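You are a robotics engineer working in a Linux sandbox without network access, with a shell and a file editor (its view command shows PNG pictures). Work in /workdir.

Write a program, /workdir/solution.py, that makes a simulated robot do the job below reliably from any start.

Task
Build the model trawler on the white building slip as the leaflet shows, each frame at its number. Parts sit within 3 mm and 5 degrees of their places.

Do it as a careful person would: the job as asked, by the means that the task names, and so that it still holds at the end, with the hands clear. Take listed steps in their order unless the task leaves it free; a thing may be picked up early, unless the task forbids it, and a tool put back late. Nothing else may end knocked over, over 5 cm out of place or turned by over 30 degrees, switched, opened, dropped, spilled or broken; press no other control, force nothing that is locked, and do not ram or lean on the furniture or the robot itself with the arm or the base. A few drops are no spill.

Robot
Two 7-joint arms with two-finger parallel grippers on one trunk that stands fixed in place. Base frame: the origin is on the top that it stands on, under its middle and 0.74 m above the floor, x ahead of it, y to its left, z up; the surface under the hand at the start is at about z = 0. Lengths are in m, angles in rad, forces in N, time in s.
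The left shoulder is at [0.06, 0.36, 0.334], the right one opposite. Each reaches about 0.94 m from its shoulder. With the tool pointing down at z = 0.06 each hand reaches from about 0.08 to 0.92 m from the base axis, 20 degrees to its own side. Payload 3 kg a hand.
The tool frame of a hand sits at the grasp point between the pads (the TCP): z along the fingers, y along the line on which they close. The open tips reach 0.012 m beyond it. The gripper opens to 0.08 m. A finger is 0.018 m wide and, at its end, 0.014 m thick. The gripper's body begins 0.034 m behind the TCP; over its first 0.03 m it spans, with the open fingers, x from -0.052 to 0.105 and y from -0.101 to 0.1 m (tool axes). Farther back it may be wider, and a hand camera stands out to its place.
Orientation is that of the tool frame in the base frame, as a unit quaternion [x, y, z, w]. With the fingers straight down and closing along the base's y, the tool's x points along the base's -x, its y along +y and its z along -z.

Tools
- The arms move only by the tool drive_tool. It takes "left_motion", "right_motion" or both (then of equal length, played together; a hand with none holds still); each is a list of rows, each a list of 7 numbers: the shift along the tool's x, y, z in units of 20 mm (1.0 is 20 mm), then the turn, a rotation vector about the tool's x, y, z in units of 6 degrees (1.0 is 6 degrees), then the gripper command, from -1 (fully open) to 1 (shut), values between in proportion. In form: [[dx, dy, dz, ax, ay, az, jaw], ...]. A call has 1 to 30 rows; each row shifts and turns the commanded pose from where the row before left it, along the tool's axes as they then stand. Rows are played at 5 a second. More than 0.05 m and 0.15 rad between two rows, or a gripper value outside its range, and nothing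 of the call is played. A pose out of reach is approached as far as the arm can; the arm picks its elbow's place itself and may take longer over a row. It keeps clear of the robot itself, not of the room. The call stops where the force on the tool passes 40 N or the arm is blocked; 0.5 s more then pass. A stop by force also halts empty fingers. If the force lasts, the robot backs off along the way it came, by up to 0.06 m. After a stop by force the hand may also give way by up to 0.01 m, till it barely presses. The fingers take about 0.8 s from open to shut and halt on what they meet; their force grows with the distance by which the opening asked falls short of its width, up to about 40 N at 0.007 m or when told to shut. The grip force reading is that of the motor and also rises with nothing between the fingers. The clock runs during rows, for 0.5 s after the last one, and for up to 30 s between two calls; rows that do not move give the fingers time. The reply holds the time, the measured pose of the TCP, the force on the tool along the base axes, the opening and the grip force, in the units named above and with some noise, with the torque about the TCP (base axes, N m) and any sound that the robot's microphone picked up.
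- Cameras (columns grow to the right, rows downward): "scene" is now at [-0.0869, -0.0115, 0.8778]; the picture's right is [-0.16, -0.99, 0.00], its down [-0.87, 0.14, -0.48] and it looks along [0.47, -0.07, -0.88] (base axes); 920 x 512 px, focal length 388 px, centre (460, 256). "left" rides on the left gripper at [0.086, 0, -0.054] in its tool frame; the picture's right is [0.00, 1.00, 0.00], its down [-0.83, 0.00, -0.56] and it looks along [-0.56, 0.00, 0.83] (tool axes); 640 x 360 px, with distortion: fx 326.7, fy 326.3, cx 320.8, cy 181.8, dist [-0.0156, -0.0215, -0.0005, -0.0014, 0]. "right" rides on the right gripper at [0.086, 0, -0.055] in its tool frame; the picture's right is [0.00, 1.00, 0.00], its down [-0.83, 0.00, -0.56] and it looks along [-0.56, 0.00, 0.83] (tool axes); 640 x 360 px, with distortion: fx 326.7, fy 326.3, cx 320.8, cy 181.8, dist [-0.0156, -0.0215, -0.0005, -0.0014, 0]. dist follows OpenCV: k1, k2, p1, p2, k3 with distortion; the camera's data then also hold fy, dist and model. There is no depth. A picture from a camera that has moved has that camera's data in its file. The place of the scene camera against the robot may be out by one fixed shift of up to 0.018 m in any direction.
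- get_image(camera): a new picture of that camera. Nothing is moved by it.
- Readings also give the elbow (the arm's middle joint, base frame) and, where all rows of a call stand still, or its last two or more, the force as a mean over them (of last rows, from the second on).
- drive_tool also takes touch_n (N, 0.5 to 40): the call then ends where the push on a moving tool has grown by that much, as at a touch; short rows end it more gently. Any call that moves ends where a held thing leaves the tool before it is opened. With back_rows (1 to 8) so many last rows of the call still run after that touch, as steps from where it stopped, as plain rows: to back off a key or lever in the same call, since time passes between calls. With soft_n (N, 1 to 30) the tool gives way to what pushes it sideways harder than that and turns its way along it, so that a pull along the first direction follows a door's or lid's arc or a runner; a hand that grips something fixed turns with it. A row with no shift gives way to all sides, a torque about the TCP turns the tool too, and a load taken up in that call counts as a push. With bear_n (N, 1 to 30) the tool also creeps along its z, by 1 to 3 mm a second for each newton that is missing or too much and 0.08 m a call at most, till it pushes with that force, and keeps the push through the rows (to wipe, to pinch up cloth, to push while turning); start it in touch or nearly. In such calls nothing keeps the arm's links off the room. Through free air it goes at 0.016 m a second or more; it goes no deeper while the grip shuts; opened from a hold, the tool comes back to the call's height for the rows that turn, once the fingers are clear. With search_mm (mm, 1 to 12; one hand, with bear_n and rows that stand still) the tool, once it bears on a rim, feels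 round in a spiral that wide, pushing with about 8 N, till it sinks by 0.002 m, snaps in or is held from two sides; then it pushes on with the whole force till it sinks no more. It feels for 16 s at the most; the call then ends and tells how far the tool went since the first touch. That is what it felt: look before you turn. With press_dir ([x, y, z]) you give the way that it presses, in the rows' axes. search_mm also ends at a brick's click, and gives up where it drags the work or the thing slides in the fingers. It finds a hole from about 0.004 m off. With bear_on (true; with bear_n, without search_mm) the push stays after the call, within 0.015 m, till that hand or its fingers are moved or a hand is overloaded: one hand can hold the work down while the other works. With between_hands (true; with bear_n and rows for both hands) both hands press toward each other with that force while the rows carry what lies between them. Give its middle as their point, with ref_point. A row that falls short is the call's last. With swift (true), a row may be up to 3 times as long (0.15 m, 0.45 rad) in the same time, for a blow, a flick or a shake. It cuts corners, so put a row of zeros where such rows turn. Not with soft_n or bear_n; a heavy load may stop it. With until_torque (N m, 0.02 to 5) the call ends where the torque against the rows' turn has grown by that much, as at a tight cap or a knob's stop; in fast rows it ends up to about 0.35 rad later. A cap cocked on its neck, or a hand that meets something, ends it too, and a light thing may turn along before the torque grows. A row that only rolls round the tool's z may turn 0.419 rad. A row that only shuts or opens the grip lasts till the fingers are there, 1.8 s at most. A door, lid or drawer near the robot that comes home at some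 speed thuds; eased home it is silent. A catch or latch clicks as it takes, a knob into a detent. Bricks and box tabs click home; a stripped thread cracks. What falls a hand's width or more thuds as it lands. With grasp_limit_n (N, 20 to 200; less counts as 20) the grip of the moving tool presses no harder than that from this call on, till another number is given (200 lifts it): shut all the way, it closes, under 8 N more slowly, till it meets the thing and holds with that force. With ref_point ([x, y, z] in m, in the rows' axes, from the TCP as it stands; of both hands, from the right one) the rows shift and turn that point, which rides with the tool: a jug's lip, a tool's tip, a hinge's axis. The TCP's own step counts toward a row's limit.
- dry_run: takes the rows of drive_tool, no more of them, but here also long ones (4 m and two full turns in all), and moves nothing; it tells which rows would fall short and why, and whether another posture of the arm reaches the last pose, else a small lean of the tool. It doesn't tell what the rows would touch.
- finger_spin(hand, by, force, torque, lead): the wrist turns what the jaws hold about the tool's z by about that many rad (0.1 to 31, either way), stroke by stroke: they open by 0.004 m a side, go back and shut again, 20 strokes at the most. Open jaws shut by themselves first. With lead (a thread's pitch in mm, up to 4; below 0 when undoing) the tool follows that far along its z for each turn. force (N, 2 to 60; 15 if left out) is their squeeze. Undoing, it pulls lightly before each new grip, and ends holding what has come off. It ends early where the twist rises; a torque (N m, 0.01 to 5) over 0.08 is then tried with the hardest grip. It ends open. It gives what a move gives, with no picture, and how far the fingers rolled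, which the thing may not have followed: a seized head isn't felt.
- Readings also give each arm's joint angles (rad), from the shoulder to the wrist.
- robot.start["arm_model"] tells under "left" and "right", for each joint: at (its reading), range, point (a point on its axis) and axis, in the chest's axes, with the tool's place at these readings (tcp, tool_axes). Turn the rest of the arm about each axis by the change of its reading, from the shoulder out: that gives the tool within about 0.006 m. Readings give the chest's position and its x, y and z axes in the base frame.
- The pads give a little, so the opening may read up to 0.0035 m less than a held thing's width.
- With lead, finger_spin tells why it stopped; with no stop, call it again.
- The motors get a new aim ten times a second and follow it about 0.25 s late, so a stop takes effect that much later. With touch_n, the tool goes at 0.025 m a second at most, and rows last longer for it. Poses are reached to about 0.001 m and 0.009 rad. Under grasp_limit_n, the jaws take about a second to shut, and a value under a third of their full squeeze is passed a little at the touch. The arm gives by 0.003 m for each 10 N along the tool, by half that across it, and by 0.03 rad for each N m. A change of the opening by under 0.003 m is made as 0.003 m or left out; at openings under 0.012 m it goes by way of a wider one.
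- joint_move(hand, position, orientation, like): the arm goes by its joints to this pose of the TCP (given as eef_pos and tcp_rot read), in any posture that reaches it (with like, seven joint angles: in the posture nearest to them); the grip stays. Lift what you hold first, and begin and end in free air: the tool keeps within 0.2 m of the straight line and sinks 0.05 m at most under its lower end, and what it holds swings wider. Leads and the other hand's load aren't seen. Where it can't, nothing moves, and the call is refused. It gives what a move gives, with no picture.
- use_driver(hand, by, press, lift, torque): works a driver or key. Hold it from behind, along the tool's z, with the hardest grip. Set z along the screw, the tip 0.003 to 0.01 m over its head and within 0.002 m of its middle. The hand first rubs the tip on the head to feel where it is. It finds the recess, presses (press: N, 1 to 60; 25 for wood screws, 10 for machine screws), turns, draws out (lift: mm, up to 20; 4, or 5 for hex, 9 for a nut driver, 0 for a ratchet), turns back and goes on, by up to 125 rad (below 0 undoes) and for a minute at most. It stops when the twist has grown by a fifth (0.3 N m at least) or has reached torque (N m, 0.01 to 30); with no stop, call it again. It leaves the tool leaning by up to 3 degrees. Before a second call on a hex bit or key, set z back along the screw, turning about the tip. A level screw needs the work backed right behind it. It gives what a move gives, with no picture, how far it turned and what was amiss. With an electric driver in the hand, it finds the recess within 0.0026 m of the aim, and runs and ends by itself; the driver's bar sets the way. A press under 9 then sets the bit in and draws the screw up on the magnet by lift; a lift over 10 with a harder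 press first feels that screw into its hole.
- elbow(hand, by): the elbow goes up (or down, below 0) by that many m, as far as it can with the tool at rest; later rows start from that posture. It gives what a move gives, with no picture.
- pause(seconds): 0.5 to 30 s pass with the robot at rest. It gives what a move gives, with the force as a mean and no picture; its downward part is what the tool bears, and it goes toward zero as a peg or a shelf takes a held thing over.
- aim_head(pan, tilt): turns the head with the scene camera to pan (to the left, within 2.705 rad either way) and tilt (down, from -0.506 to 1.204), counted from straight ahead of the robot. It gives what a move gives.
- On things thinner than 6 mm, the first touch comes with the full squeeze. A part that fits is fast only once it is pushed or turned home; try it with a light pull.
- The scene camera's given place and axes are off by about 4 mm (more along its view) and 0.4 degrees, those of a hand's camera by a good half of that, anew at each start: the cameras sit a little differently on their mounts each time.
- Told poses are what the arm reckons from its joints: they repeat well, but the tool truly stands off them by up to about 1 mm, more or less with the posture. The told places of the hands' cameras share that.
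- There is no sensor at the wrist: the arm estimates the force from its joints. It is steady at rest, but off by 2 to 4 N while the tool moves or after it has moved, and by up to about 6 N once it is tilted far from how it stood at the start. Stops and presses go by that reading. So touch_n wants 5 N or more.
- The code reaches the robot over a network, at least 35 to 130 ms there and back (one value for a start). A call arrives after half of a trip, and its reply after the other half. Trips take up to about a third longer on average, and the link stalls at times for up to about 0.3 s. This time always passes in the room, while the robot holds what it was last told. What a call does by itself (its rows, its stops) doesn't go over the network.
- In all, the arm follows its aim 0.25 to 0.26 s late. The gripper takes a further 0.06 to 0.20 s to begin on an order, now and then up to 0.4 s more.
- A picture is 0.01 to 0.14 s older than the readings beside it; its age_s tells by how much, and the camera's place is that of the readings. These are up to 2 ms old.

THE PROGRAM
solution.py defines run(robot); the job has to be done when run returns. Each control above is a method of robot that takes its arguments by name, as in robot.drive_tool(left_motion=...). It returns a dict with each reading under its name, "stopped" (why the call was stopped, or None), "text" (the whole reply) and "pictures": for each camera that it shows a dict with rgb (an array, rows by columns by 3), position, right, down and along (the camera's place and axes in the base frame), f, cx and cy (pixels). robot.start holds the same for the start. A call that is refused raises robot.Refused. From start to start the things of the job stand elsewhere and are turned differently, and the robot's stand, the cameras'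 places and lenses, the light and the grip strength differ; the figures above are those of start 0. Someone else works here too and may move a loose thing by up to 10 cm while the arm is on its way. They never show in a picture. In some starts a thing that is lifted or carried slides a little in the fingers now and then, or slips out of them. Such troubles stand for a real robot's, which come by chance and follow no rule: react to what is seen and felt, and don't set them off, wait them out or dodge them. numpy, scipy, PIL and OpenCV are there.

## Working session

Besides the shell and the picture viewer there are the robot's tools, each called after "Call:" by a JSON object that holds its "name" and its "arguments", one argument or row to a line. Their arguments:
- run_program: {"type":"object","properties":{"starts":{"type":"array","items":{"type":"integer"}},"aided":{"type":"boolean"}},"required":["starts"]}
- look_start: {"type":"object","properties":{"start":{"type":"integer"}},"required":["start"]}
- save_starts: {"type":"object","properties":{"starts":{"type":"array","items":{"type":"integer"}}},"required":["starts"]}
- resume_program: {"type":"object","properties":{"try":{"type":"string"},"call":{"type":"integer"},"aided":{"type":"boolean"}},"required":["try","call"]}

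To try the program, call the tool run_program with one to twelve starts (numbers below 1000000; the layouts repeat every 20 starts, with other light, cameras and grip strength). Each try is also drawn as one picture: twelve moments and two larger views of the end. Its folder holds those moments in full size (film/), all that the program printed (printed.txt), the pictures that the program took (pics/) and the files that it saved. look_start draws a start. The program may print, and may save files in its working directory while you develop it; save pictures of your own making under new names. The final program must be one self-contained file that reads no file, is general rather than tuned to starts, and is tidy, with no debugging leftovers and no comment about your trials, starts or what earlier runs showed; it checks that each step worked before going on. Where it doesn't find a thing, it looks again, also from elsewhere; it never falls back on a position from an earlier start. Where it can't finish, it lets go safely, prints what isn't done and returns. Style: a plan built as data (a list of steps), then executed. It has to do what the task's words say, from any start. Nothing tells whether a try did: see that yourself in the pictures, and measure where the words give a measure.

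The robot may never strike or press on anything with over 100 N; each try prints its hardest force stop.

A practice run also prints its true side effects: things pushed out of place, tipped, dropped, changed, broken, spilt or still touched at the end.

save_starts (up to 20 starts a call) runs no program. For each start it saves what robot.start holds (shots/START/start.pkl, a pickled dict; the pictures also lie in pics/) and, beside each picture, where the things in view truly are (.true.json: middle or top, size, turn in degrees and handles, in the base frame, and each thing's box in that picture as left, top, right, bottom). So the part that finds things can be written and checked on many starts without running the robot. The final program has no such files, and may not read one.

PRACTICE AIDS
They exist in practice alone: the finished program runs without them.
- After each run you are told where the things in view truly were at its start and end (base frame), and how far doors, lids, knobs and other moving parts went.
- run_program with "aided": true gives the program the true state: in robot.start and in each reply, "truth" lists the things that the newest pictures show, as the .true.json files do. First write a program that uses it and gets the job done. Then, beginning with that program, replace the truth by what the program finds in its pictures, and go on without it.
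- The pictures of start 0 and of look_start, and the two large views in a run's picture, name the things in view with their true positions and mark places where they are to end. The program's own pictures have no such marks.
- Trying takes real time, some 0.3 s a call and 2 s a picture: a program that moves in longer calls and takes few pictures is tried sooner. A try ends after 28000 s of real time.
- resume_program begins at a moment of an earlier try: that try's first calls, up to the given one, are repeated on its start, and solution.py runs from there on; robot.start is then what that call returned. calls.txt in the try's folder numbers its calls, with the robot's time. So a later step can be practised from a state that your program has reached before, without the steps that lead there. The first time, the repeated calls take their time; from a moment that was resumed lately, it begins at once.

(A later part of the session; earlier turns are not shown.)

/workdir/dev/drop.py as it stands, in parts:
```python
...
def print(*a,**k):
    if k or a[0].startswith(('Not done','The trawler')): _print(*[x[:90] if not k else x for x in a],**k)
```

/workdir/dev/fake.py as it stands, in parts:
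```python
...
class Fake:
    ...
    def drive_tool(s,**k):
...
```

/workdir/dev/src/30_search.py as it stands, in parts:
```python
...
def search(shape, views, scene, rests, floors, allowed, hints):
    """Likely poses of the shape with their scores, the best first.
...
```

```bash
cd /workdir/dev && python3 lg.py 016 | cut -c1-420
```

```text
== 016_start40
#28 keel: R >>DROP0.9 !!#37/13 test drop 
#37 keel: hull?15(0.79, 0.26) hull?15(0.82, 0.26) !!#47/17 no hand can get at the keel 
#47 keel: hull?19(0.75, 0.3) hull?19(0.75, 0.3) R T3 !!#63/22 the fingers did not close on the keel as planned 
#63 keel: hull?24(0.15, 0.79) !!#73/26 no hand can get at the keel 
#73 keel: !!#81/30 no hand can get at the keel 
#81 keel: R T3 !!#97/35 the fingers did not close on the keel as planned 
#97 keel: hull?37(0.16, 0.66) hull?37(0.25, 0.76) R T7 !!#115/40 the fingers did not close on the keel as planned 
#115 keel: hull?42(0.09, 0.21) hull?42(0.19, 0.2) R T2 !!#128/45 the fingers met something on their way to the keel !!#128/45 GAVEUP seat the keel 
#128 clear_hands: t=260
== 016_start41
#28 keel: R >>DROP0.2 !!#37/13 test drop 
#37 keel: hull?15(0.66, 0.34) hull?15(0.71, 0.34) R T2 !!#55/18 the fingers did not close on the keel as planned 
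#55 keel: hull?20(0.3, 0.24) hull?20(0.32, 0.24) R T1 !!#69/23 the fingers met something on their way to the keel 
#69 keel: hull?25(0.32, 0.25) hull?25(0.37, 0.25) R T2 !!#83/28 the fingers met something on their way to the keel 
#83 keel: hull?30(0.3, 0.24) hull?30(0.36, 0.24) R T6 !!#101/33 the fingers did not close on the keel as planned 
#101 keel: hull?35(0.2, 0.25) hull?35(0.29, 0.26) R PLAN_PUT=no >>hand_over MEAST40(0.48>0.58 [1.0 1.2 -1.9] -2.36deg) SUSP41(0.68>0.85 [0.5 1.4 1.4] 0.73deg) >>inspect_load hull?43(0.13, 0.22) hull?43(0.35, 0.23) MEAST43(0.67>0.68 [0.4 -1.8 0.0] 0.16deg) UNSEATED45(0.08, 0.28, '[-1.4 0.4 -0.2 -0.5 -1.0 -0.4]') UNSEATED47(0.09, 0.13, '[-0.3 -0.0 0.0 -1.0 -0.2 3.2]') !!#153/47 the keel does not sit in its place 
#153 keel: hull?49(0.18, 0.21) hull?49(0.38, 0.22) !!#161/51 no hand can get at the keel 
#161 keel: hull?53(0.21, 0.23) hull?53(0.38, 0.26) !!#169/55 no hand can get at the keel !!#169/55 GAVEUP seat the keel 
#169 clear_hands: t=320
== 016_start42
#45 frame 1: R >>DROP0.2 !!#55/16 test drop 
#55 frame 1: !!#65/20 no hand can get at the frame 1 
#65 frame 2: L >>DROP0.2 !!#82/23 test drop 
#82 frame 2: L SUSP29(0.30>0.74 [8.1 -0.4 -7.7] -21.45deg) >>inspect_load MEAST31(0.23>0.82 [6.8 -1.3 -14.2] -13.21deg) T1 
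#113 frame 3: L >>DROP0.7 !!#127/36 test drop 
#127 frame 3: !!#228/74 the frame 3 is nowhere to be seen 
#228 frame 3: !!#308/98 no hand can get at the frame 3 
#308 frame 4: R !!#320/101 the frame 4 slipped out of the fingers 
#320 frame 4: !!#337/107 no hand can get at the frame 4 
#337 frame 5: R >>DROP0.8 !!#350/110 test drop 
#350 frame 5: R T3 !!#376/117 the fingers did not close on the frame 5 as planned 
#376 frame 5: R T2 PLAN_PUT=no >>hand_over MEAST124(0.42>0.52 [-0.0 1.2 -0.7] -0.2deg) T1 
#414 frame 6: L >>DROP0.3 !!#423/127 test drop 
#423 frame 6: !!#433/131 no hand can get at the frame 6 
#433 frame 7: L >>DROP0.7 !!#446/134 test drop 
#446 frame 7: L fram?177(0.27, 0.33) !!#568/177 the frame 7 is not where it was 
#568 frame 7: L fram?182(0.51, 0.44) !!#580/182 the frame 7 is not where it was 
#580 frame 7: L !!#596/187 the fingers did not close on the frame 7 as planned 
#596 frame 7: !!#606/191 no hand can get at the frame 7 
#606 frame 1: L T3 PLAN_PUT=no >>hand_over !!#622/196 the frame 1 has to be laid down and taken anew 
#622 frame 1: >>set_down T2 L T2 PLAN_PUT=no >>hand_over MEAST203(0.58>0.59 [0.7 -0.7 0.4] -0.35deg) T35 S. 
#669 frame 3: R fram?218(0.2, 0.25) !!#697/218 the frame 3 is not where it was 
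#697 frame 3: !!#754/246 no hand can get at the frame 3 
#754 frame 4: !!#762/250 no hand can get at the frame 4 
#762 frame 6: R T1 !!#778/255 the frame 6 slipped out of the fingers 
#778 frame 6: R T1 PLAN_PUT=no >>hand_over MEAST262(0.11>0.51 [0.7 8.4 -1.6] 10.6deg) 
#815 frame 7: !!#820/266 no hand can get at the frame 7 
#820 frame 3: !!#868/290 the frame 3 is nowhere to be seen 
#868 frame 3: !!#928/320 no hand can get at the frame 3 
#928 frame 4: !!#936/324 no hand can get at the frame 4 
#936 frame 7: !!#944/328 no hand can get at the frame 7 
#944 frame 3: L fram?373(0.35, 0.29) !!#1035/373 the frame 3 is not where it was !!#1035/373 GAVEUP seat the frame 3 
#1035 frame 4: !!#1044/377 no hand can get at the frame 4 
#1044 frame 7: !!#1052/381 no hand can get at the frame 7 
#1052 frame 4: L T2 !!#1068/386 the fingers did not close on the frame 4 as planned 
#1068 frame 4: !!#1078/390 no hand can get at the frame 4 !!#1078/390 GAVEUP seat the frame 7 
#1078 clear_hands: t=1930
== 016_start43
#35 keel: R >>DROP0.9 !!#44/15 test drop 
#69 frame 1: L >>DROP0.9 !!#79/23 test drop 
#79 frame 1: R T3 PLAN_PUT=no >>hand_over MEASF32(0.29>0.31 [1.2 -0.0 0.4] -0.01deg) !!#114/32 the frame 1 does not sit in the fingers as it should 
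#115 frame 1: >>set_down T2 R T3 PLAN_PUT=no >>hand_over MEAST39(0.29>0.79 [4.4 -0.8 -1.1] -0.01deg) T12 S. 
#268 port stringer: L hull?62(0.44, 0.9) 
#289 starboard stringer: R star?65(0.3, 0.99) !!#294/65 the starboard stringer is not where it was 
#294 starboard stringer: !!#304/69 no hand can get at the starboard stringer 
#304 starboard stringer: !!#312/73 no hand can get at the starboard stringer 
#312 starboard stringer: !!#320/77 no hand can get at the starboard stringer 
#320 starboard stringer: !!#328/81 no hand can get at the starboard stringer 
#328 starboard stringer: !!#336/85 no hand can get at the starboard stringer 
#336 starboard stringer: !!#344/89 no hand can get at the starboard stringer 
#344 starboard stringer: !!#352/93 no hand can get at the starboard stringer !!#352/93 GAVEUP seat the starboard stringer 
#372 fore deck: R >>DROP0.8 !!#381/99 test drop 
#381 fore deck: !!#399/105 no hand can get at the fore deck 
#399 fore deck: !!#407/109 no hand can get at the fore deck 
#407 fore deck: !!#415/113 no hand can get at the fore deck 
#415 fore deck: !!#423/117 no hand can get at the fore deck 
#423 fore deck: !!#431/121 no hand can get at the fore deck 
#431 fore deck: !!#439/125 no hand can get at the fore deck 
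#439 fore deck: !!#447/129 no hand can get at the fore deck !!#447/129 GAVEUP seat the fore deck 
#447 clear_hands: t=810
== 016_start44
#28 keel: R >>DROP1.0 !!#40/13 test drop 
#40 keel: L T2 PLAN_PUT=no >>hand_over MEAST20(0.45>0.48 [0.1 2.5 2.0] 0.26deg) T10 S. T10 S. 
#106 frame 2: L >>DROP0.8 !!#119/26 test drop 
#119 frame 2: hull?28(0.47, 0.9) !!#222/62 the frame 2 is nowhere to be seen 
#222 frame 2: !!#356/110 the frame 2 is nowhere to be seen 
#356 frame 2: L PLAN_PUT=no >>hand_over MEAST119(0.61>0.77 [0.6 -0.4 -1.2] -0.97deg) 
#401 frame 3: L >>DROP0.6 !!#413/122 test drop 
#413 frame 3: L T-1 !!#432/127 the fingers did not close on the frame 3 as planned 
#432 frame 3: !!#442/131 no hand can get at the frame 3 
#442 frame 4: R T24 S. hull?136(0.34, 0.87) 
#464 frame 5: R >>DROP0.7 !!#473/137 test drop 
#473 frame 5: hull?139(0.39, 0.83) R T2 PLAN_PUT=no >>hand_over MEAST146(0.21>0.64 [-5.0 -1.1 3.0] -2.99deg) T50 S. 
#546 frame 7: L >>DROP0.6 !!#555/152 test drop 
#555 frame 7: L fram?157(0.5, 0.84) T3 PLAN_PUT=no >>hand_over !!#574/157 the frame 7 has to be laid down and taken anew 
#574 frame 7: >>set_down T3 L T0 !!#595/162 the fingers did not close on the frame 7 as planned 
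#595 frame 7: L T3 !!#615/167 the fingers did not close on the frame 7 as planned 
#615 frame 7: !!#623/170 joint_move was refused: it found no way there; nothing moved L !!#629/171 joint_move was refused: it found no way there; nothing moved T3 !!#639/172 the frame 7 slipped out of the fingers 
#639 frame 7: !!#645/174 joint_move was refused: it found no way there; nothing moved L T4 !!#664/179 the fingers did not close on the frame 7 as planned 
#664 frame 7: L fram?186(0.53, 0.84) T3 PLAN_PUT=no >>hand_over !!#686/186 the frame 7 has to be laid down and taken anew 
#686 frame 7: >>set_down T2 L T2 PLAN_PUT=no >>hand_over MEAST193(0.58>0.64 [2.5 1.1 0.2] -0.23deg) T22 S. T20 S. 
#737 frame 3: !!#742/197 no hand can get at the frame 3 
#742 frame 3: !!#750/201 no hand can get at the frame 3 
#750 frame 3: !!#758/205 no hand can get at the frame 3 
#758 frame 3: !!#766/209 no hand can get at the frame 3 
#766 frame 3: !!#774/213 no hand can get at the frame 3 !!#774/213 GAVEUP seat the frame 3 
#774 port stringer: R hull?218(0.44, 0.9) 
#797 starboard stringer: R >>DROP0.5 !!#806/221 test drop 
#806 starboard stringer: !!#816/225 no hand can get at the starboard stringer 
#816 starboard stringer: !!#824/229 no hand can get at the starboard stringer 
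#824 starboard stringer: !!#832/233 no hand can get at the starboard stringer 
#832 starboard stringer: !!#840/237 no hand can get at the starboard stringer 
#840 starboard stringer: !!#848/241 no hand can get at the starboard stringer 
#848 starboard stringer: !!#856/245 no hand can get at the starboard stringer 
#856 starboard stringer: !!#864/249 no hand can get at the starboard stringer !!#864/249 GAVEUP seat the starboard stringer 
#864 clear_hands: t=1505
== 016_start45
#45 frame 1: R >>DROP0.2 !!#55/16 test drop 
#55 frame 1: !!#65/20 no hand can get at the frame 1 
#65 frame 2: L >>DROP0.6 !!#80/23 test drop 
#80 frame 2: R T3 !!#128/34 the fingers did not close on the frame 2 as planned 
#128 frame 2: R T2 PLAN_PUT=no >>hand_over MEAST41(0.35>0.35 [1.3 -0.1 -0.7] -0.12deg) SUSP42(0.59>0.69 [1.0 -0.2 3.0] -6.3deg) >>inspect_load MEAST44(0.47>0.69 [1.7 -0.3 4.4] -8.48deg) T43 S. 
#199 frame 4: R >>DROP0.1 !!#209/52 test drop 
#209 frame 4: !!#321/92 the frame 4 is nowhere to be seen 
#321 frame 4: L PLAN_PUT=no >>hand_over MEASF137(0.12>0.32 [-2.0 -24.8 0.6] -0.37deg) !!#426/137 the frame 4 does not sit in the fingers as it should 
#427 frame 4: >>set_down !!#427/137 there is no free spot for the frame 4 
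#427 frame 4: >>set_down !!#427/137 there is no free spot for the frame 4 
#427 frame 4: >>set_down !!#427/137 there is no free spot for the frame 4 
#427 frame 4: >>set_down !!#427/137 there is no free spot for the frame 4 
#427 frame 4: >>set_down !!#427/137 there is no free spot for the frame 4 !!#427/137 GAVEUP seat the frame 4 
#427 frame 5: >>set_down !!#427/137 there is no free spot for the frame 4 
#427 frame 5: >>set_down !!#427/137 there is no free spot for the frame 4 
#427 frame 5: >>set_down !!#427/137 there is no free spot for the frame 4 
#427 frame 5: >>set_down !!#427/137 there is no free spot for the frame 4 
#427 frame 5: >>set_down !!#427/137 there is no free spot for the frame 4 
#427 frame 5: >>set_down !!#427/137 there is no free spot for the frame 4 
#427 frame 5: >>set_down !!#427/137 there is no free spot for the frame 4 
#427 frame 5: >>set_down !!#427/137 there is no free spot for the frame 4 !!#427/137 GAVEUP seat the frame 5 
#427 clear_hands: >>set_down !!#427/137 there is no free spot for the frame 4 
#427 clear_hands: >>set_down !!#427/137 there is no free spot for the frame 4 
#427 clear_hands: >>set_down !!#427/137 there is no free spot for the frame 4 !!#427/137 GAVEUP take the hands away t=758
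== 016_start46
#59 frame 2: L >>DROP0.6 !!#72/19 test drop 
#72 frame 2: L !!#98/26 the fingers did not close on the frame 2 as planned 
#98 frame 2: R fram?45(0.52, 0.99) PLAN_PUT=no >>hand_over MEAST47(0.84>0.93 [0.8 0.5 0.5] -0.39deg) T24 S. 
#166 frame 3: L >>DROP0.7 !!#175/50 test drop 
#175 frame 3: L PLAN_PUT=no >>hand_over !!#200/57 the frame 3 has to be laid down and taken anew 
#200 frame 3: >>set_down !!#200/57 there is no free spot for the frame 3 
#200 frame 3: >>set_down !!#200/57 there is no free spot for the frame 3 
#200 frame 3: >>set_down !!#200/57 there is no free spot for the frame 3 
#200 frame 3: >>set_down !!#200/57 there is no free spot for the frame 3 
#200 frame 3: >>set_down !!#200/57 there is no free spot for the frame 3 
#200 frame 3: >>set_down !!#200/57 there is no free spot for the frame 3 !!#200/57 GAVEUP seat the frame 3 
#200 frame 4: >>set_down !!#200/57 there is no free spot for the frame 3 
#200 frame 4: >>set_down !!#200/57 there is no free spot for the frame 3 
#200 frame 4: >>set_down !!#200/57 there is no free spot for the frame 3 
#200 frame 4: >>set_down !!#200/57 there is no free spot for the frame 3 
#200 frame 4: >>set_down !!#200/57 there is no free spot for the frame 3 
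#200 frame 4: >>set_down !!#200/57 there is no free spot for the frame 3 
#200 frame 4: >>set_down !!#200/57 there is no free spot for the frame 3 
#200 frame 4: >>set_down !!#200/57 there is no free spot for the frame 3 !!#200/57 GAVEUP seat the frame 4 
#200 clear_hands: >>set_down !!#200/57 there is no free spot for the frame 3 
#200 clear_hands: >>set_down !!#200/57 there is no free spot for the frame 3 
#200 clear_hands: >>set_down !!#200/57 there is no free spot for the frame 3 !!#200/57 GAVEUP take the hands away t=382
== 016_start47
#29 keel: R >>DROP0.8 !!#41/13 test drop 
#41 keel: hull?15(0.69, 0.25) hull?15(0.76, 0.25) !!#51/17 no hand can get at the keel 
#51 keel: !!#59/21 no hand can get at the keel 
#59 keel: !!#67/25 no hand can get at the keel 
#67 keel: !!#75/29 no hand can get at the keel 
#75 keel: !!#83/33 no hand can get at the keel 
#83 keel: R T4 !!#99/38 the fingers did not close on the keel as planned 
#99 keel: hull?40(0.38, 0.77) R T4 !!#117/43 the fingers did not close on the keel as planned !!#117/43 GAVEUP seat the keel 
#117 clear_hands: t=231
```

```bash
cd /workdir/runs/016_start44 && ls | grep -v pk; grep -n -i "force\|stop" calls.txt | grep -v touch | head; grep -n "did not arrive" -B14 -A6 log.txt | cut -c1-230 | head -70
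```

```text
calls.txt
film
film.png
log.txt
pics
printed.txt
solution.py
```

```bash
cd /workdir/runs/016_start44 && head -3 calls.txt | cut -c1-250; grep -o 'w[0-9.]* [a-z].*' log.txt | cut -d' ' -f2- | sed 's/[0-9.]\+/N/g' | sort | uniq -c; grep -n "w[0-9.]* .*\(force\|passed\|block\)" log.txt | cut -c1-230 | head
```

```text
1 3.6 s joint_move
2 5.8 s joint_move
3 5.8 s get_image
      5 eft hand): the force on the tool changed by as muc
      1 eft hand): the held thing left the tool; the comma
      2 ft hand): it sank and bears again, or is held from
     10 ft hand): the force on the tool changed by as much
      4 ght hand): it sank and bears again, or is held fro
     11 ght hand): the force on the tool changed by as muc
      2 ight hand): the force on the tool changed by as mu
97:#56 t121   dT l [393.4  89.4  36.2] err [ 0.8 -0.2  4. ] [-0.  -0.1  0. ] F [ 1.8 -1.2 -0.5] w80.0 ft hand): the force on the tool changed by as much
129:#77 t157   dT r [358.9 155.   72. ] err [ 0.2 -0.1 11.6] [0.5 0.1 0.3] F [ 0.5  1.  -1.3] w4.1 ght hand): the force on the tool changed by as muc
132:#80 t176   dT r [358.5 156.8  52.1] err [ 0.  -0.8 28.1] [ 0.1  0.2 -0.3] F [ 1.  -0.6 -0.1] w4.1 ght hand): the force on the tool changed by as muc
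134:#82 t178   dT r [358.9 154.3  72. ] err [ 0.5  0.8 11.1] [-0.3 -0.3 -0.1] F [ 0.8  1.  -1. ] w4.1 ght hand): the force on the tool changed by as muc
137:#85 t185   dT r [358.6 153.3  44.9] err [ 0.2  0.4 28.5] [-0.1  0.1 -0.1] F [ 0.1 -0.7 -1.4] w4.1 ght hand): the force on the tool changed by as muc
166:#99 t208   dT r [378.8 209.7  78.6] err [ 1.8  0.1 25.4] [0.2 0.  0.2] F [1.4 1.5 0.2] w3.8 ght hand): the force on the tool changed by as muc
169:#102 t215   dT r [377.  210.2  51.8] err [ 1.7  0.3 28.4] [0. 0. 0.] F [ 1.9  0.1 -0.8] w3.8 ght hand): the force on the tool changed by as muc
604:#429 t711   dT l [442.7 198.6  50.8] err [-0.3 -0.3  0.7] [ 0.2 -0.1  0. ] F [1.2 0.9 0.3] w73.7 eft hand): the force on the tool changed by as muc
655:#457 t763   dT r [341.9  90.6  79.3] err [ 0.4 -0.  25.7] [ 0.1 -0.  -0.3] F [-0.1 -1.5 -0.7] w3.5 ight hand): the force on the tool changed by as mu
658:#460 t770   dT r [341.9  89.2  52.5] err [ 0.2 -0.1 28.3] [0.1 0.  0. ] F [ 1.1  0.6 -0.8] w3.5 ght hand): the force on the tool changed by as muc
```

```bash
cd /workdir/runs/016_start44 && grep -n "w[0-9.]* .*\(force\|passed\|block\|left\)" log.txt | cut -c1-170 | tail -22; python3 - <<'E'
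import re
for l in open('log.txt'):
    m=re.search(r'F \[(.*?)\]',l)
    if m and max(abs(float(x)) for x in m.group(1).split())>6: print(l[:200].rstrip())
E
cat printed.txt | tail -5
```

```text
801:#546 t928 PLAN frame 7 [417.7 361.6  59.9] yaw -0.1 tilt 0.0 left at [ 0. 17. -5.] x [ 0. -1.  0.] z [ 0.  0. -1.] cost 0.85 open 30.0
834:#566 t959 PLAN frame 7 [436.  107.6  18.9] yaw -179.2 tilt 76.1 left at [-13.37   0.    -9.  ] x [0.17 0.19 0.97] z [ 0.98  0.   -0.17] cost 1.50 open 70.0
840:#571 t972   dT l [431.8 109.8  28.1] err [0.5 0.2 4.2] [ 0.2  0.1 -0.1] F [ 1.4 -0.5 -0.2] w69.6 ft hand): the force on the tool changed by as much
851:#576 t991   dT l [ 208.6 -239.9   20.5] err [ 1.5 -1.6  4.8] [-0.2 -0.3 -0.1] F [ 2.2 -0.1  1.2] w42.6 eft hand): the force on the tool changed by as muc
869:#587 t1007 PLAN frame 7 [ 211.7 -235.7   15.7] yaw 69.4 tilt 90.0 left at [ 14.32  10.   -23.  ] x [-0.34  0.94  0.  ] z [-0.94 -0.34  0.  ] cost 1.13 open 72.0
875:#592 t1023   dT l [ 220.2 -259.8   24. ] err [0.8 0.1 1.6] [-0.   0.1  0.2] F [1.6 0.6 0.5] w71.9 eft hand): the force on the tool changed by as muc
897:#605 t1042 PLAN frame 7 [ 205.7 -250.4   12.3] yaw -76.6 tilt 90.0 left at [ 14.32  10.   -23.  ] x [ 0.34 -0.94  0.  ] z [-0.94 -0.34  0.  ] cost 1.13 open 72.0
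905:#612 t1061   dT l [ 208.4 -274.9   20.6] err [-0.6 -0.4  4.9] [-0.1 -0.1  0.3] F [ 1.6 -0.2  1.5] w71.9 ft hand): the force on the tool changed by as much
932:#629 t1084 PLAN frame 7 [ 187.8 -259.7   12.4] yaw 96.4 tilt 89.9 left at [-14.32 -10.   -23.  ] x [ 0.34 -0.94  0.  ] z [0.94 0.34 0.  ] cost 1.13 open 72.0
941:#636 t1097   dT l [ 195.3 -283.4   20.8] err [-0.3 -0.5  4.7] [ 0.1 -0.3  0.2] F [ 2.8 -0.3  0. ] w71.9 ft hand): the force on the tool changed by as much
944:#639 t1103   d l [ 195.  -283.9  155.2] err [ -0.1  -0.2 -13.3] [-0.1  0.   0. ] F [ 2.6 -1.8 -3. ] w24.9 eft hand): the held thing left the tool; the comma
972:#656 t1127 PLAN frame 7 [ 281.1 -199.9   14.3] yaw -40.6 tilt 88.0 left at [ 14.32 -10.   -23.  ] x [ 0.34  0.94 -0.  ] z [-0.94  0.34  0.  ] cost 1.13 open 72.0
978:#661 t1139   dT l [ 291.1 -223.7   21.8] err [-0.5  0.6  5.5] [-0.1 -0.  -0.3] F [ 3.7 -0.4  0.3] w71.6 ft hand): the force on the tool changed by as much
1005:#678 t1165 PLAN frame 7 [ 217.8 -217.3   12.2] yaw 161.6 tilt 90.0 left at [-12.   0. -23.] x [ 0. -1.  0.] z [1. 0. 0.] cost 0.00 open 72.0
1011:#683 t1178   dT l [ 232.3 -234.7   18.2] err [ 0.4 -0.2  4.8] [-0.2  0.1 -0. ] F [ 2.2 -0.9  0.8] w71.9 ft hand): the force on the tool changed by as much
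1022:#688 t1193   dT l [ 208.6 -239.9   19.5] err [-0.3 -0.4  3.5] [ 0.   0.2 -0.3] F [ 3.2  0.1 -0.1] w45.2 eft hand): the force on the tool changed by as muc
1040:#699 t1212 PLAN frame 7 [ 185.5 -237.5   12.4] yaw -24.1 tilt 90.0 left at [ 14.32  10.   -23.  ] x [-0.34  0.94  0.  ] z [-0.94 -0.34  0.  ] cost 1.63 open 72.0
1046:#704 t1227   dT l [ 208.8 -230.2   20.8] err [0.9 0.3 4. ] [-0.2 -0.2 -0.1] F [1.4 0.1 0.2] w71.9 ft hand): the force on the tool changed by as much
1079:#725 t1266   dT r [379.3 -30.1  80.6] err [ 0.3  0.2 23.3] [ 0.1 -0.1 -0. ] F [-1.  -0.4  1.3] w4.1 ight hand): the force on the tool changed by as mu
1082:#728 t1285   dT r [380.3 -30.   74. ] err [-0.1 -0.6 28.6] [ 0.1 -0.  -0.8] F [-0.1 -1.4  1. ] w4.1 ght hand): the force on the tool changed by as muc
1084:#730 t1287   dT r [379.3 -30.8  80.6] err [ 0.2  0.1 21.7] [-0.5  0.2 -0.2] F [ 0.4 -0.9  1.4] w4.1 ght hand): the force on the tool changed by as muc
1087:#733 t1296   dT r [379.4 -30.9  52. ] err [ 0.3  0.3 28.5] [0. 0. 0.] F [-0.8 -0.8 -0.1] w4.1 ght hand): the force on the tool changed by as muc
#726 t1283   dS r [380.4 -30.  102.5] err [0. 0. 0.] [0. 0. 0.] F [-0.3  1.4  6.7] w4.1
Not done: seat the frame 3; seat the starboard stringer; seat the aft deck; seat the fore 
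```

```bash
cd /workdir/runs/016_start44 && grep -n "grip (0,)" -B2 -A3 log.txt | grep -v "FIT\|SNAP\|PLAN\|STEP\|RELAY" | awk -F'#' '{print}' | cut -c1-150 | sed -n 1,400p | grep -A5 -B1 "dT" | grep -v "^--" | awk '{ $1=$1; print}' | grep -B2 -A3 "grip (0,) [1-7][0-9]\|grip (0,) [05-9]" | head -90
```

```text
97-#56 t121 dT l [393.4 89.4 36.2] err [ 0.8 -0.2 4. ] [-0. -0.1 0. ] F [ 1.8 -1.2 -0.5] w80.0 ft hand): the force on the tool changed by as mu
98-#57 t121 d l [394.2 89.2 40.7] err [ 0. 0.1 -0.5] [0. 0. 0.] F [ 1.8 -1.1 -0.8] w80.0
99:#58 t122 grip (0,) 58.6 35.7 F [ 1.1 -1.2 1. ]
100-#59 t124 d l [393.9 89.5 96.9] err [-0.4 0.1 0.7] [-0.1 -0.1 0. ] F [ 1. 0.5 -1.6] w58.6
102-#59 t124 >> hand_over
113-#66 t135 grip (24.0,) 24.4 0.0 F [ 1.3 -3.9 3.8]
--
604-#429 t711 dT l [442.7 198.6 50.8] err [-0.3 -0.3 0.7] [ 0.2 -0.1 0. ] F [1.2 0.9 0.3] w73.7 eft hand): the force on the tool changed by as mu
605-#430 t712 d l [442.4 198.3 52. ] err [-0.1 -0.1 -0.5] [0. 0. 0.] F [1.3 0.6 0.4] w73.7
606:#431 t713 grip (0,) 0.0 27.7 F [ 2.1 0.8 -1.1]
607-#432 t715 grip (np.float64(74.0),) 74.2 0.0 F [ 2.9 0. -1.2]
608-#432 t715 !!TROUBLE the fingers did not close on the frame 3 as planned
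643-#451 t748 dT r [ 417.4 -163. 55.2] err [-0.1 0.1 -0.4] [-0.1 0. -0.1] F [ 1. 0.1 -0.3] w30.2
--
723-#503 t840 dT r [223.9 179.9 32.6] err [-0.6 0.2 3.1] [ 0.1 -0. -0.1] F [1.4 0.1 0.8] w73.9 ght hand): the force on the tool changed by as mu
724-#504 t840 d r [223.3 180.1 36.2] err [ 0. 0. -0.5] [ 0. -0. -0.1] F [1.2 0.2 0.7] w73.9
725:#505 t842 grip (0,) 46.7 36.1 F [ 1.8 -0.2 -1.3]
726-#506 t846 d r [223.3 180.1 164.2] err [-0.4 0.5 0.4] [-0.1 0.1 0.3] F [ 0.8 0.3 -3.5] w46.7
728-#506 t846 >> hand_over
738-#512 t856 grip (24.0,) 23.5 0.1 F [ 2.1 -0.3 0.9]
--
840-#571 t972 dT l [431.8 109.8 28.1] err [0.5 0.2 4.2] [ 0.2 0.1 -0.1] F [ 1.4 -0.5 -0.2] w69.6 ft hand): the force on the tool changed by as muc
841-#572 t973 d l [432.3 110. 32.8] err [ 0. 0. -0.5] [-0.1 0. 0. ] F [ 1.3 -0.5 -0.2] w69.6
842:#573 t975 grip (0,) 42.6 35.9 F [ 1.6 -0.8 -0.2]
843-#574 t979 d l [432.3 110. 162.3] err [-1.1 0.5 0.2] [0. 0. 0.] F [ 0.3 -0.3 -1.7] w42.6
845-#574 t979 >> hand_over
875-#592 t1023 dT l [ 220.2 -259.8 24. ] err [0.8 0.1 1.6] [-0. 0.1 0.2] F [1.6 0.6 0.5] w71.9 eft hand): the force on the tool changed by as m
876-#593 t1024 d l [ 221. -259.7 26.1] err [ 0. -0.1 -0.5] [-0.1 0. 0. ] F [ 1.8 0.5 -0.1] w71.6
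877:#594 t1025 grip (0,) 0.0 28.3 F [3.7 1. 5.2]
878-#595 t1027 grip (np.float64(72.0),) 71.9 0.1 F [ 3. -1. -1.6]
879-#595 t1027 !!TROUBLE the fingers did not close on the frame 7 as planned
905-#612 t1061 dT l [ 208.4 -274.9 20.6] err [-0.6 -0.4 4.9] [-0.1 -0.1 0.3] F [ 1.6 -0.2 1.5] w71.9 ft hand): the force on the tool changed by
906-#613 t1062 d l [ 207.8 -275.3 26. ] err [ 0. 0. -0.4] [0. 0. 0.] F [ 1.8 -0.3 1.2] w71.9
907:#614 t1063 grip (0,) 0.0 27.0 F [ 2. -1.7 2.9]
908-#615 t1065 grip (np.float64(72.0),) 72.2 0.1 F [ 2.2 -1.4 -1.1]
909-#615 t1065 !!TROUBLE the fingers did not close on the frame 7 as planned
941-#636 t1097 dT l [ 195.3 -283.4 20.8] err [-0.3 -0.5 4.7] [ 0.1 -0.3 0.2] F [ 2.8 -0.3 0. ] w71.9 ft hand): the force on the tool changed by
942-#637 t1098 d l [ 195. -283.9 26. ] err [ 0. 0. -0.4] [-0.1 0. -0.1] F [ 2.6 -0.2 -0.1] w71.9
943:#638 t1100 grip (0,) 44.4 35.6 F [ 2.4 -0.9 -0.3]
944-#639 t1103 d l [ 195. -283.9 155.2] err [ -0.1 -0.2 -13.3] [-0.1 0. 0. ] F [ 2.6 -1.8 -3. ] w24.9 eft hand): the held thing left the tool;
945-#639 t1103 !!TROUBLE the frame 7 slipped out of the fingers
978-#661 t1139 dT l [ 291.1 -223.7 21.8] err [-0.5 0.6 5.5] [-0.1 -0. -0.3] F [ 3.7 -0.4 0.3] w71.6 ft hand): the force on the tool changed by
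979-#662 t1140 d l [ 290.6 -223.1 27.8] err [ 0. 0. -0.5] [0. 0. 0.] F [ 3.4 -0.3 0.4] w71.6
980:#663 t1141 grip (0,) 0.0 28.2 F [ 2.1 -2.1 -0.7]
981-#664 t1143 grip (np.float64(72.0),) 72.2 0.1 F [ 1.9 -2. -0.8]
982-#664 t1143 !!TROUBLE the fingers did not close on the frame 7 as planned
1011-#683 t1178 dT l [ 232.3 -234.7 18.2] err [ 0.4 -0.2 4.8] [-0.2 0.1 -0. ] F [ 2.2 -0.9 0.8] w71.9 ft hand): the force on the tool changed b
1012-#684 t1178 d l [ 232.7 -234.9 23.5] err [ 0.1 -0.2 -0.4] [ 0. -0.1 0. ] F [ 2.5 -0.9 1. ] w71.9
1013:#685 t1180 grip (0,) 45.2 35.9 F [ 2.4 -1.2 0.3]
1014-#686 t1184 d l [ 232.7 -234.9 138.3] err [-0.7 -0.4 0.7] [ 0. -0.1 0. ] F [ 2.1 0.1 -1.3] w45.2
1016-#686 t1184 >> hand_over
1046-#704 t1227 dT l [ 208.8 -230.2 20.8] err [0.9 0.3 4. ] [-0.2 -0.2 -0.1] F [1.4 0.1 0.2] w71.9 ft hand): the force on the tool changed by as m
1047-#705 t1228 d l [ 209.7 -229.9 25.3] err [ 0. -0.1 -0.4] [0. 0. 0.] F [ 1.2 0.1 -0.2] w71.9
1048:#706 t1230 grip (0,) 44.4 36.5 F [ 2.4 0.1 -1.4]
1049-#707 t1234 d l [ 209.7 -229.9 155.2] err [ 0.4 -0.7 1.1] [ 0.1 -0.1 0.1] F [ 2.8 -0.6 -2.1] w44.4
1051-#707 t1234 >> hand_over
1064-#716 t1246 grip (24.0,) 24.4 0.1 F [ 0.4 -3.7 5.1]
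```

View /workdir/runs/016_start44/film.png

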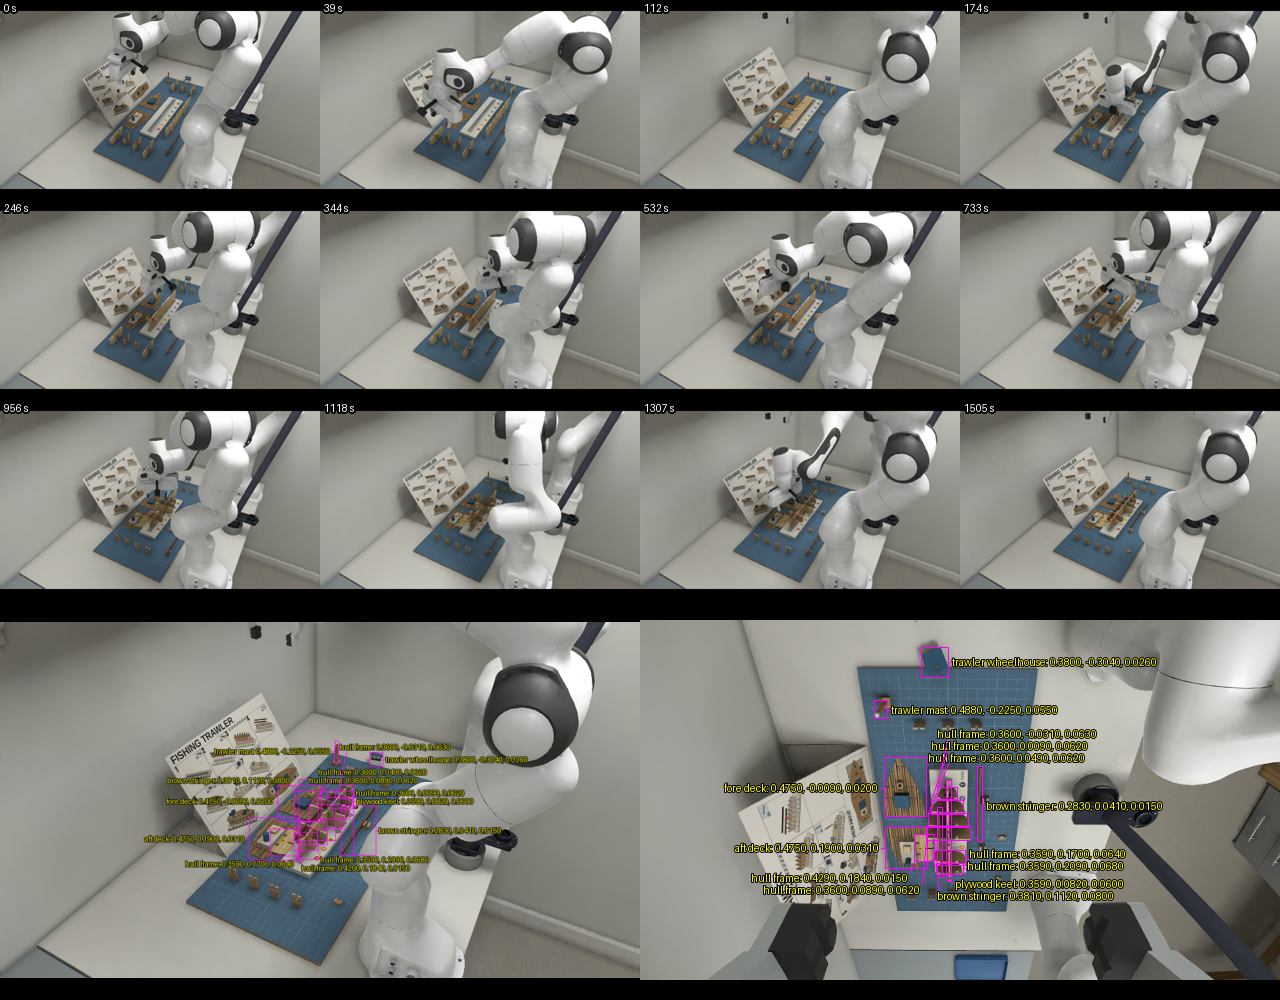

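```bash
cd /workdir/runs && python3 - <<'E'
import re
for run in ('016_start44','016_start40'):
    L=open(run+'/log.txt').read().split('\n'); T={int(l.split()[0]):float(l.split()[1]) for l in open(run+'/calls.txt')}
    for i,l in enumerate(L):
        m=re.match(r'#(\d+) t\d+ +grip \((?:np.float64\()?([\d.]+)\)?,\) ([\d.]+) ([\d.]+) F (.*)',l)
        if m:
            c=int(m.group(1)); a,w,f=map(float,m.groups()[1:4])
            if (a>0 and abs(a-w)>1) or (a==0 and (f<33 or run[-1]=='0')): print(run,c,a,w,f,m.group(5),'dt',round(T[c]-T[c-1],1))
        m=re.search(r'err \[(.*?)\] \[(.*?)\]',l)
        if m and ' dT' not in l and max(abs(float(x)) for x in m.group(1).split())>1.8: print(run,l[:170])
E
sed -n 1074,1092p 016_start44/log.txt | cut -c1-170;  sed -n 125,142p 016_start44/log.txt | cut -c1-170; grep -n "^#52[0-9]" 016_start44/log.txt | cut -c1-170
```

```text
016_start44 431 0.0 0.0 27.7 [ 2.1  0.8 -1.1] dt 1.3
016_start44 594 0.0 0.0 28.3 [3.7 1.  5.2] dt 1.6
016_start44 614 0.0 0.0 27.0 [ 2.  -1.7  2.9] dt 1.6
016_start44 #639 t1103   d l [ 195.  -283.9  155.2] err [ -0.1  -0.2 -13.3] [-0.1  0.   0. ] F [ 2.6 -1.8 -3. ] w24.9 eft hand): the held thing left the tool; the comma
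016_start44 663 0.0 0.0 28.2 [ 2.1 -2.1 -0.7] dt 1.5
016_start40 33 0.0 4.0 33.2 [ 0.7  2.7 -1.4] dt 1.2
016_start40 62 0.0 0.0 25.9 [-1.3  3.   0.6] dt 1.3
016_start40 91 78.0 80.0 0.2 [0.3 3.2 0.7] dt 0.8
016_start40 96 0.0 0.0 0.4 [-0.2  3.   2.2] dt 1.4
016_start40 100 80.0 78.0 0.0 [1.1 2.1 1.9] dt 0.8
016_start40 109 80.0 78.0 0.0 [0.3 3.5 0.5] dt 0.9
016_start40 114 0.0 4.1 0.7 [-0.7  2.3  2.5] dt 1.5
#723 t1260   LOAD 1 s0.88 m0.99 n162 merit 0.88 off 2.9 d [-0.14  0.35  2.32] [ 0.02 -1.48 -0.04]
#723 t1260 SITS_AS_GRIPPED True
#723 t1260   FIT slip s0.87 m0.92 n376 d [ 0.13 -0.05 -0.08 -0.    0.01  0.17] [358.5 100.1  26.1] yaw -89.8 tilt 0.1
#723 t1260   FIT hull s0.71 m0.91 n700 d [-0.13 -0.01  0.34 -0.33 -0.09  0.03] [358.5 100.2  26.4] yaw -89.8 tilt 0.2
#724 t1263   dT r [379.5 -30.1 133.1] err [ 0.1 -0.1  0. ] [ 0.1 -0.1 -0. ] F [-0.8  0.4  1.5] w4.1 
#725 t1266   dT r [379.3 -30.1  80.6] err [ 0.3  0.2 23.3] [ 0.1 -0.1 -0. ] F [-1.  -0.4  1.3] w4.1 ight hand): the force on the tool changed by as mu
#726 t1283   dS r [380.4 -30.  102.5] err [0. 0. 0.] [0. 0. 0.] F [-0.3  1.4  6.7] w4.1 
#727 t1284   d r [380.4 -30.  104. ] err [-0.3 -0.7 -1.4] [ 0.  -0.  -0.9] F [-0.6  0.2  1.1] w4.1 
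#728 t1285   dT r [380.3 -30.   74. ] err [-0.1 -0.6 28.6] [ 0.1 -0.  -0.8] F [-0.1 -1.4  1. ] w4.1 ght hand): the force on the tool changed by as muc
#729 t1286   d r [379.4 -30.8 104.6] err [ 0.   0.2 -0.4] [-0.5  0.2 -0.2] F [-0.1 -0.7  0. ] w4.1 
#730 t1287   dT r [379.3 -30.8  80.6] err [ 0.2  0.1 21.7] [-0.5  0.2 -0.2] F [ 0.4 -0.9  1.4] w4.1 ght hand): the force on the tool changed by as muc
#731 t1294   dS r [379.5 -30.9  80.5] err [0. 0. 0.] [0. 0. 0.] F [-0.9 -0.7  0.6] w4.1 ght hand): it sank and bears again, or is held fro
#732 t1295   d r [379.5 -30.9  82. ] err [ 0.2  0.  -0.5] [-0.   0.  -0.1] F [-0.7 -0.4 -1.2] w4.1 
#733 t1296   dT r [379.4 -30.9  52. ] err [ 0.3  0.3 28.5] [0. 0. 0.] F [-0.8 -0.8 -0.1] w4.1 ght hand): the force on the tool changed by as muc
#733 t1296 INSERT True
#733 t1296 >> let_go
#734 t1297   d r [379.1 -30.6  81.9] err [ 0.1 -0.2  0.1] [-0.1 -0.   0.1] F [-0.3  0.3 -0.1] w4.1 
#735 t1298   grip (np.float64(28.0),) 28.1 0.0 F [-0.2 -0.3 -0.1]
#736 t1300   d r [379.1 -30.6 140.1] err [-0.1 -0.2  0.4] [-0.1 -0.1  0.1] F [-0.7 -0.9 -0.6] w28.1 
#75 t152   LOAD 1 s0.76 m1.00 n262 merit 0.76 off 2.0 d [-0.01  1.43  1.3 ] [ 0.02 -0.06 -0.05]
#75 t152 SITS_AS_GRIPPED True
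#75 t152   FIT slip s0.88 m1.00 n349 d [ 0.63  1.63 -0.21 -0.   -0.01  0.05] [358.8  99.8  25.9] yaw -89.9 tilt 0.1
#76 t155   dT r [358.9 155.   88.5] err [-0.1 -0.3 -0. ] [0.1 0.2 0.1] F [ 0.6  0.3 -0.6] w4.1 
#77 t157   dT r [358.9 155.   72. ] err [ 0.2 -0.1 11.6] [0.5 0.1 0.3] F [ 0.5  1.  -1.3] w4.1 ght hand): the force on the tool changed by as muc
#78 t174   dS r [358.5 156.8  80.6] err [0. 0. 0.] [0. 0. 0.] F [1.  0.5 2.7] w4.1 
#79 t175   d r [358.5 156.8  82.1] err [ 0.2 -0.5 -1.5] [-0.1  0.1 -0.3] F [ 1.3 -0.3  2.6] w4.1 
#80 t176   dT r [358.5 156.8  52.1] err [ 0.  -0.8 28.1] [ 0.1  0.2 -0.3] F [ 1.  -0.6 -0.1] w4.1 ght hand): the force on the tool changed by as muc
#81 t177   d r [358.9 154.3  82.2] err [0.7 0.5 1.1] [-0.2 -0.4  0.1] F [ 0.2  0.9 -1.9] w4.1 
#82 t178   dT r [358.9 154.3  72. ] err [ 0.5  0.8 11.1] [-0.3 -0.3 -0.1] F [ 0.8  1.  -1. ] w4.1 ght hand): the force on the tool changed by as muc
#83 t183   dS r [358.6 153.3  73.4] err [0. 0. 0.] [0. 0. 0.] F [ 1.3  0.8 -1. ] w4.1 ght hand): it sank and bears again, or is held fro
#84 t184   d r [358.6 153.3  74.9] err [-0.   0.5 -0.1] [-0.1  0.1 -0.1] F [ 1.8  0.4 -1.3] w4.1 
#85 t185   dT r [358.6 153.3  44.9] err [ 0.2  0.4 28.5] [-0.1  0.1 -0.1] F [ 0.1 -0.7 -1.4] w4.1 ght hand): the force on the tool changed by as muc
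#85 t185 INSERT True
#85 t185 >> let_go
#86 t186   d r [358.9 153.7  73.8] err [-0.4 -0.5  0.9] [-0.7 -0.1  0.1] F [ 1.1  1.5 -1.1] w4.1 
#87 t188   grip (np.float64(44.0),) 44.1 0.0 F [ 1.2  0.4 -1.7]
#88 t189   d r [358.9 153.7 108.8] err [-0.4 -0.5  0.1] [-0.  -0.2 -0. ] F [ 0.4  1.4 -2.9] w44.1 
747:#520 t873 SNAP 147 left seat  TRUE frame 5 d[ 1.4 -0.2 -2.2] yaw 90.0 tilt 0 TRUE keel d[ 0.1 -0.5  0.4] yaw -90.0 tilt 0
748:#520 t873   LOAD 1 s0.81 m0.99 n209 merit 0.81 off 1.5 d [ 1.13  0.71 -0.1 ] [ 0.01  0.36 -0.02]
749:#520 t873   LOAD 1 s0.92 m0.99 n208 merit 0.91 off 1.7 d [ 1.36  0.72 -0.42] [ 0.01  0.23 -0.03]
750:#520 t873 SITS_AS_GRIPPED True
751:#520 t873   FIT slip s0.80 m0.72 n545 d [-0.59  0.08 -0.   -0.    0.03 -0.01] [358.6 100.8  26.2] yaw -90.0 tilt 0.1
752:#520 t873   FIT hull s0.60 m0.92 n700 d [ 0.11  0.16  0.   -0.08  0.06  0.  ] [358.8 100.7  26.2] yaw -90.0 tilt 0.2
753:#521 t876   dT l [378.9  49.7 134.3] err [0.  0.  0.4] [-0.2 -0.2 -0.1] F [2.5 0.7 0.7] w4.1 
754:#522 t878   dT l [378.7  49.9  79.8] err [ 0.6  0.1 51.5] [-0.2 -0.2 -0.1] F [ 1.5  0.6 -0.8] w4.1 ft hand): the force on the tool changed by as much
755:#523 t887   dS l [378.5  49.6  82.4] err [0. 0. 0.] [0. 0. 0.] F [1.1 0.1 0. ] w4.1 ft hand): it sank and bears again, or is held from
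756:#524 t888   d l [378.5  49.6  83.9] err [-0.1  0.1  0. ] [0. 0. 0.] F [ 2.8 -0.6 -2.2] w4.1 
757:#525 t889   dT l [378.4  49.7  53.9] err [-0.1  0.  28.6] [0. 0. 0.] F [ 1.8 -0.4 -0.9] w4.1 ft hand): the force on the tool changed by as much
758:#525 t889 INSERT True
759:#525 t889 >> let_go
760:#526 t890   d l [378.7  49.7  81.8] err [-0.4 -0.   0.9] [-0.1  0.4 -0. ] F [1.1 0.4 3.2] w4.1 
761:#527 t891   grip (np.float64(28.0),) 28.1 0.1 F [ 0.8  0.3 -0.5]
762:#528 t893   d l [378.7  49.7 140. ] err [ 0.4 -0.3  0.4] [ 0.2 -0.2 -0.1] F [ 0.7  1.5 -1.3] w28.1 
763:#529 t893 SNAP 148 left seat  TRUE frame 5 d[ 0.1 -0.6 -0. ] yaw 90.0 tilt 0 TRUE keel d[ 0.1 -0.1  0.4] yaw -90.0 tilt 0
764:#529 t893   FIT slip s0.91 m0.94 n599 d [-0.2   0.12 -0.11 -0.    0.03  0.01] [358.7 100.4  26.1] yaw -90.0 tilt 0.1
765:#529 t893   FIT hull s0.66 m0.96 n700 d [ 0.02  0.08  0.16 -0.03  0.01  0.  ] [358.8 100.4  26.2] yaw -90.0 tilt 0.2
766:#529 t893   FIT frame 5 s0.95 m0.98 n166 d [-0.02 -0.17  1.11 -0.05  0.28 -0.16] [358.8  50.2  63.2] yaw -0.2 tilt 0.3
767:#529 t893 IS_SEATED True
768:#529 t893 === STEP frame 6
769:#529 t893 PLAN frame 6 [ 358.3 -180.    60.1] yaw -180.0 tilt 0.1 left at [ 0. 17. -5.] x [ 0. -1.  0.] z [ 0.  0. -1.] cost 0.85 open 30.0
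```

```bash
cd /workdir && cat > solution.py <<'E'
def run(robot):
    r=robot.drive_tool(left_motion=[[0,0,0,0,0,0,1]])
    print(r['stopped'], r['left_width'], r['text'][:300])
E
cd runs; python3 - <<'E'
import re,glob
for f in sorted(glob.glob('*/log.txt')):
    L=open(f).read().split('\n')
    for i,l in enumerate(L):
        if 'slipped out' in l:
            j=max(k for k in range(i) if 'grip (0' in L[k] or 'grip 0' in L[k] or k==0)
            print(f.split('/')[0],l[-45:]); 
            for x in L[j-1:i]:
                if re.match(r'#\d+ t\d+ +(d|j|grip)',x): print('     ',re.sub(r' +',' ',x)[:75])
E
```

```text
015_start26 ROUBLE the frame 1 slipped out of the fingers
      #53 t122 dT r [357.3 376.3 55.2] err [0.1 0.2 0.3] [-0.1 -0.1 0.3] F [-0.2 
      #54 t123 grip (0,) 4.0 25.9 F [-0.7 -2.1 1.1]
      #55 t125 d r [357.3 376.3 106.3] err [-0.3 0.4 -0.9] [-0.3 -0. -0.2] F [-2.
      #56 t127 j r [375.2 209.9 144. ] err [ -9.3 133.3 -26.4] [ 0.5 -0.5 68.4] F
015_start38 !!TROUBLE the keel slipped out of the fingers
      #32 t78 dT r [269.4 -6.3 58.2] err [0.8 0.2 0.1] [-0.1 -0.1 0.1] F [-0.2 -2
      #33 t80 grip (0,) 3.9 29.6 F [ 0.2 -1.6 0.9]
      #34 t81 d r [269.4 -6.3 123. ] err [ -0.1 -0.3 -17. ] [-0.2 -0.1 0.1] F [ 0
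015_start39 ROUBLE the frame 4 slipped out of the fingers
      #116 t220 dT r [ 416.2 -362.9 55.2] err [ 0.1 -0.4 -0.3] [-0.1 -0.2 0.1] F 
      #117 t221 grip (0,) 3.6 38.6 F [-2.4 -0.8 0.7]
      #118 t223 d r [ 416.2 -362.9 117.8] err [-0.2 0.1 -0.7] [-0.1 -0. 0.1] F [-
      #119 t225 j r [ 394.3 -236.5 176.8] err [ 22.1 -87.9 -42.5] [ 0.4 -0.1 31.9
016_start42 ROUBLE the frame 4 slipped out of the fingers
      #317 t545 dT r [ 416.9 -162.9 55.3] err [ 1.2 0.5 -0.7] [ 0.1 -0.1 -0.1] F 
      #318 t546 grip (0,) 4.0 43.5 F [ 1. -1. -0.5]
      #319 t550 d r [ 416.9 -162.9 192.4] err [ 0.5 -0.2 -0.5] [ 0.1 -0.1 -0.1] F
      #320 t552 j r [369.6 89.9 194.4] err [ 52.1 -215.3 0.3] [-2.8 3. 75.9] F [ 
016_start42 ROUBLE the frame 6 slipped out of the fingers
      #776 t1379 d r [ 320.9 -132.3 24.2] err [ 0.1 -0.1 -0.5] [0. 0. 0.] F [1. 0
      #777 t1380 grip (0,) 46.1 42.9 F [1.7 1.7 1. ]
      #778 t1382 d r [ 320.9 -132.3 162.8] err [ 0. -0.8 -79.7] [-0.1 0.1 -0.5] F
016_start44 ROUBLE the frame 7 slipped out of the fingers
      #637 t1098 d l [ 195. -283.9 26. ] err [ 0. 0. -0.4] [-0.1 0. -0.1] F [ 2.6
      #638 t1100 grip (0,) 44.4 35.6 F [ 2.4 -0.9 -0.3]
      #639 t1103 d l [ 195. -283.9 155.2] err [ -0.1 -0.2 -13.3] [-0.1 0. 0. ] F 
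```

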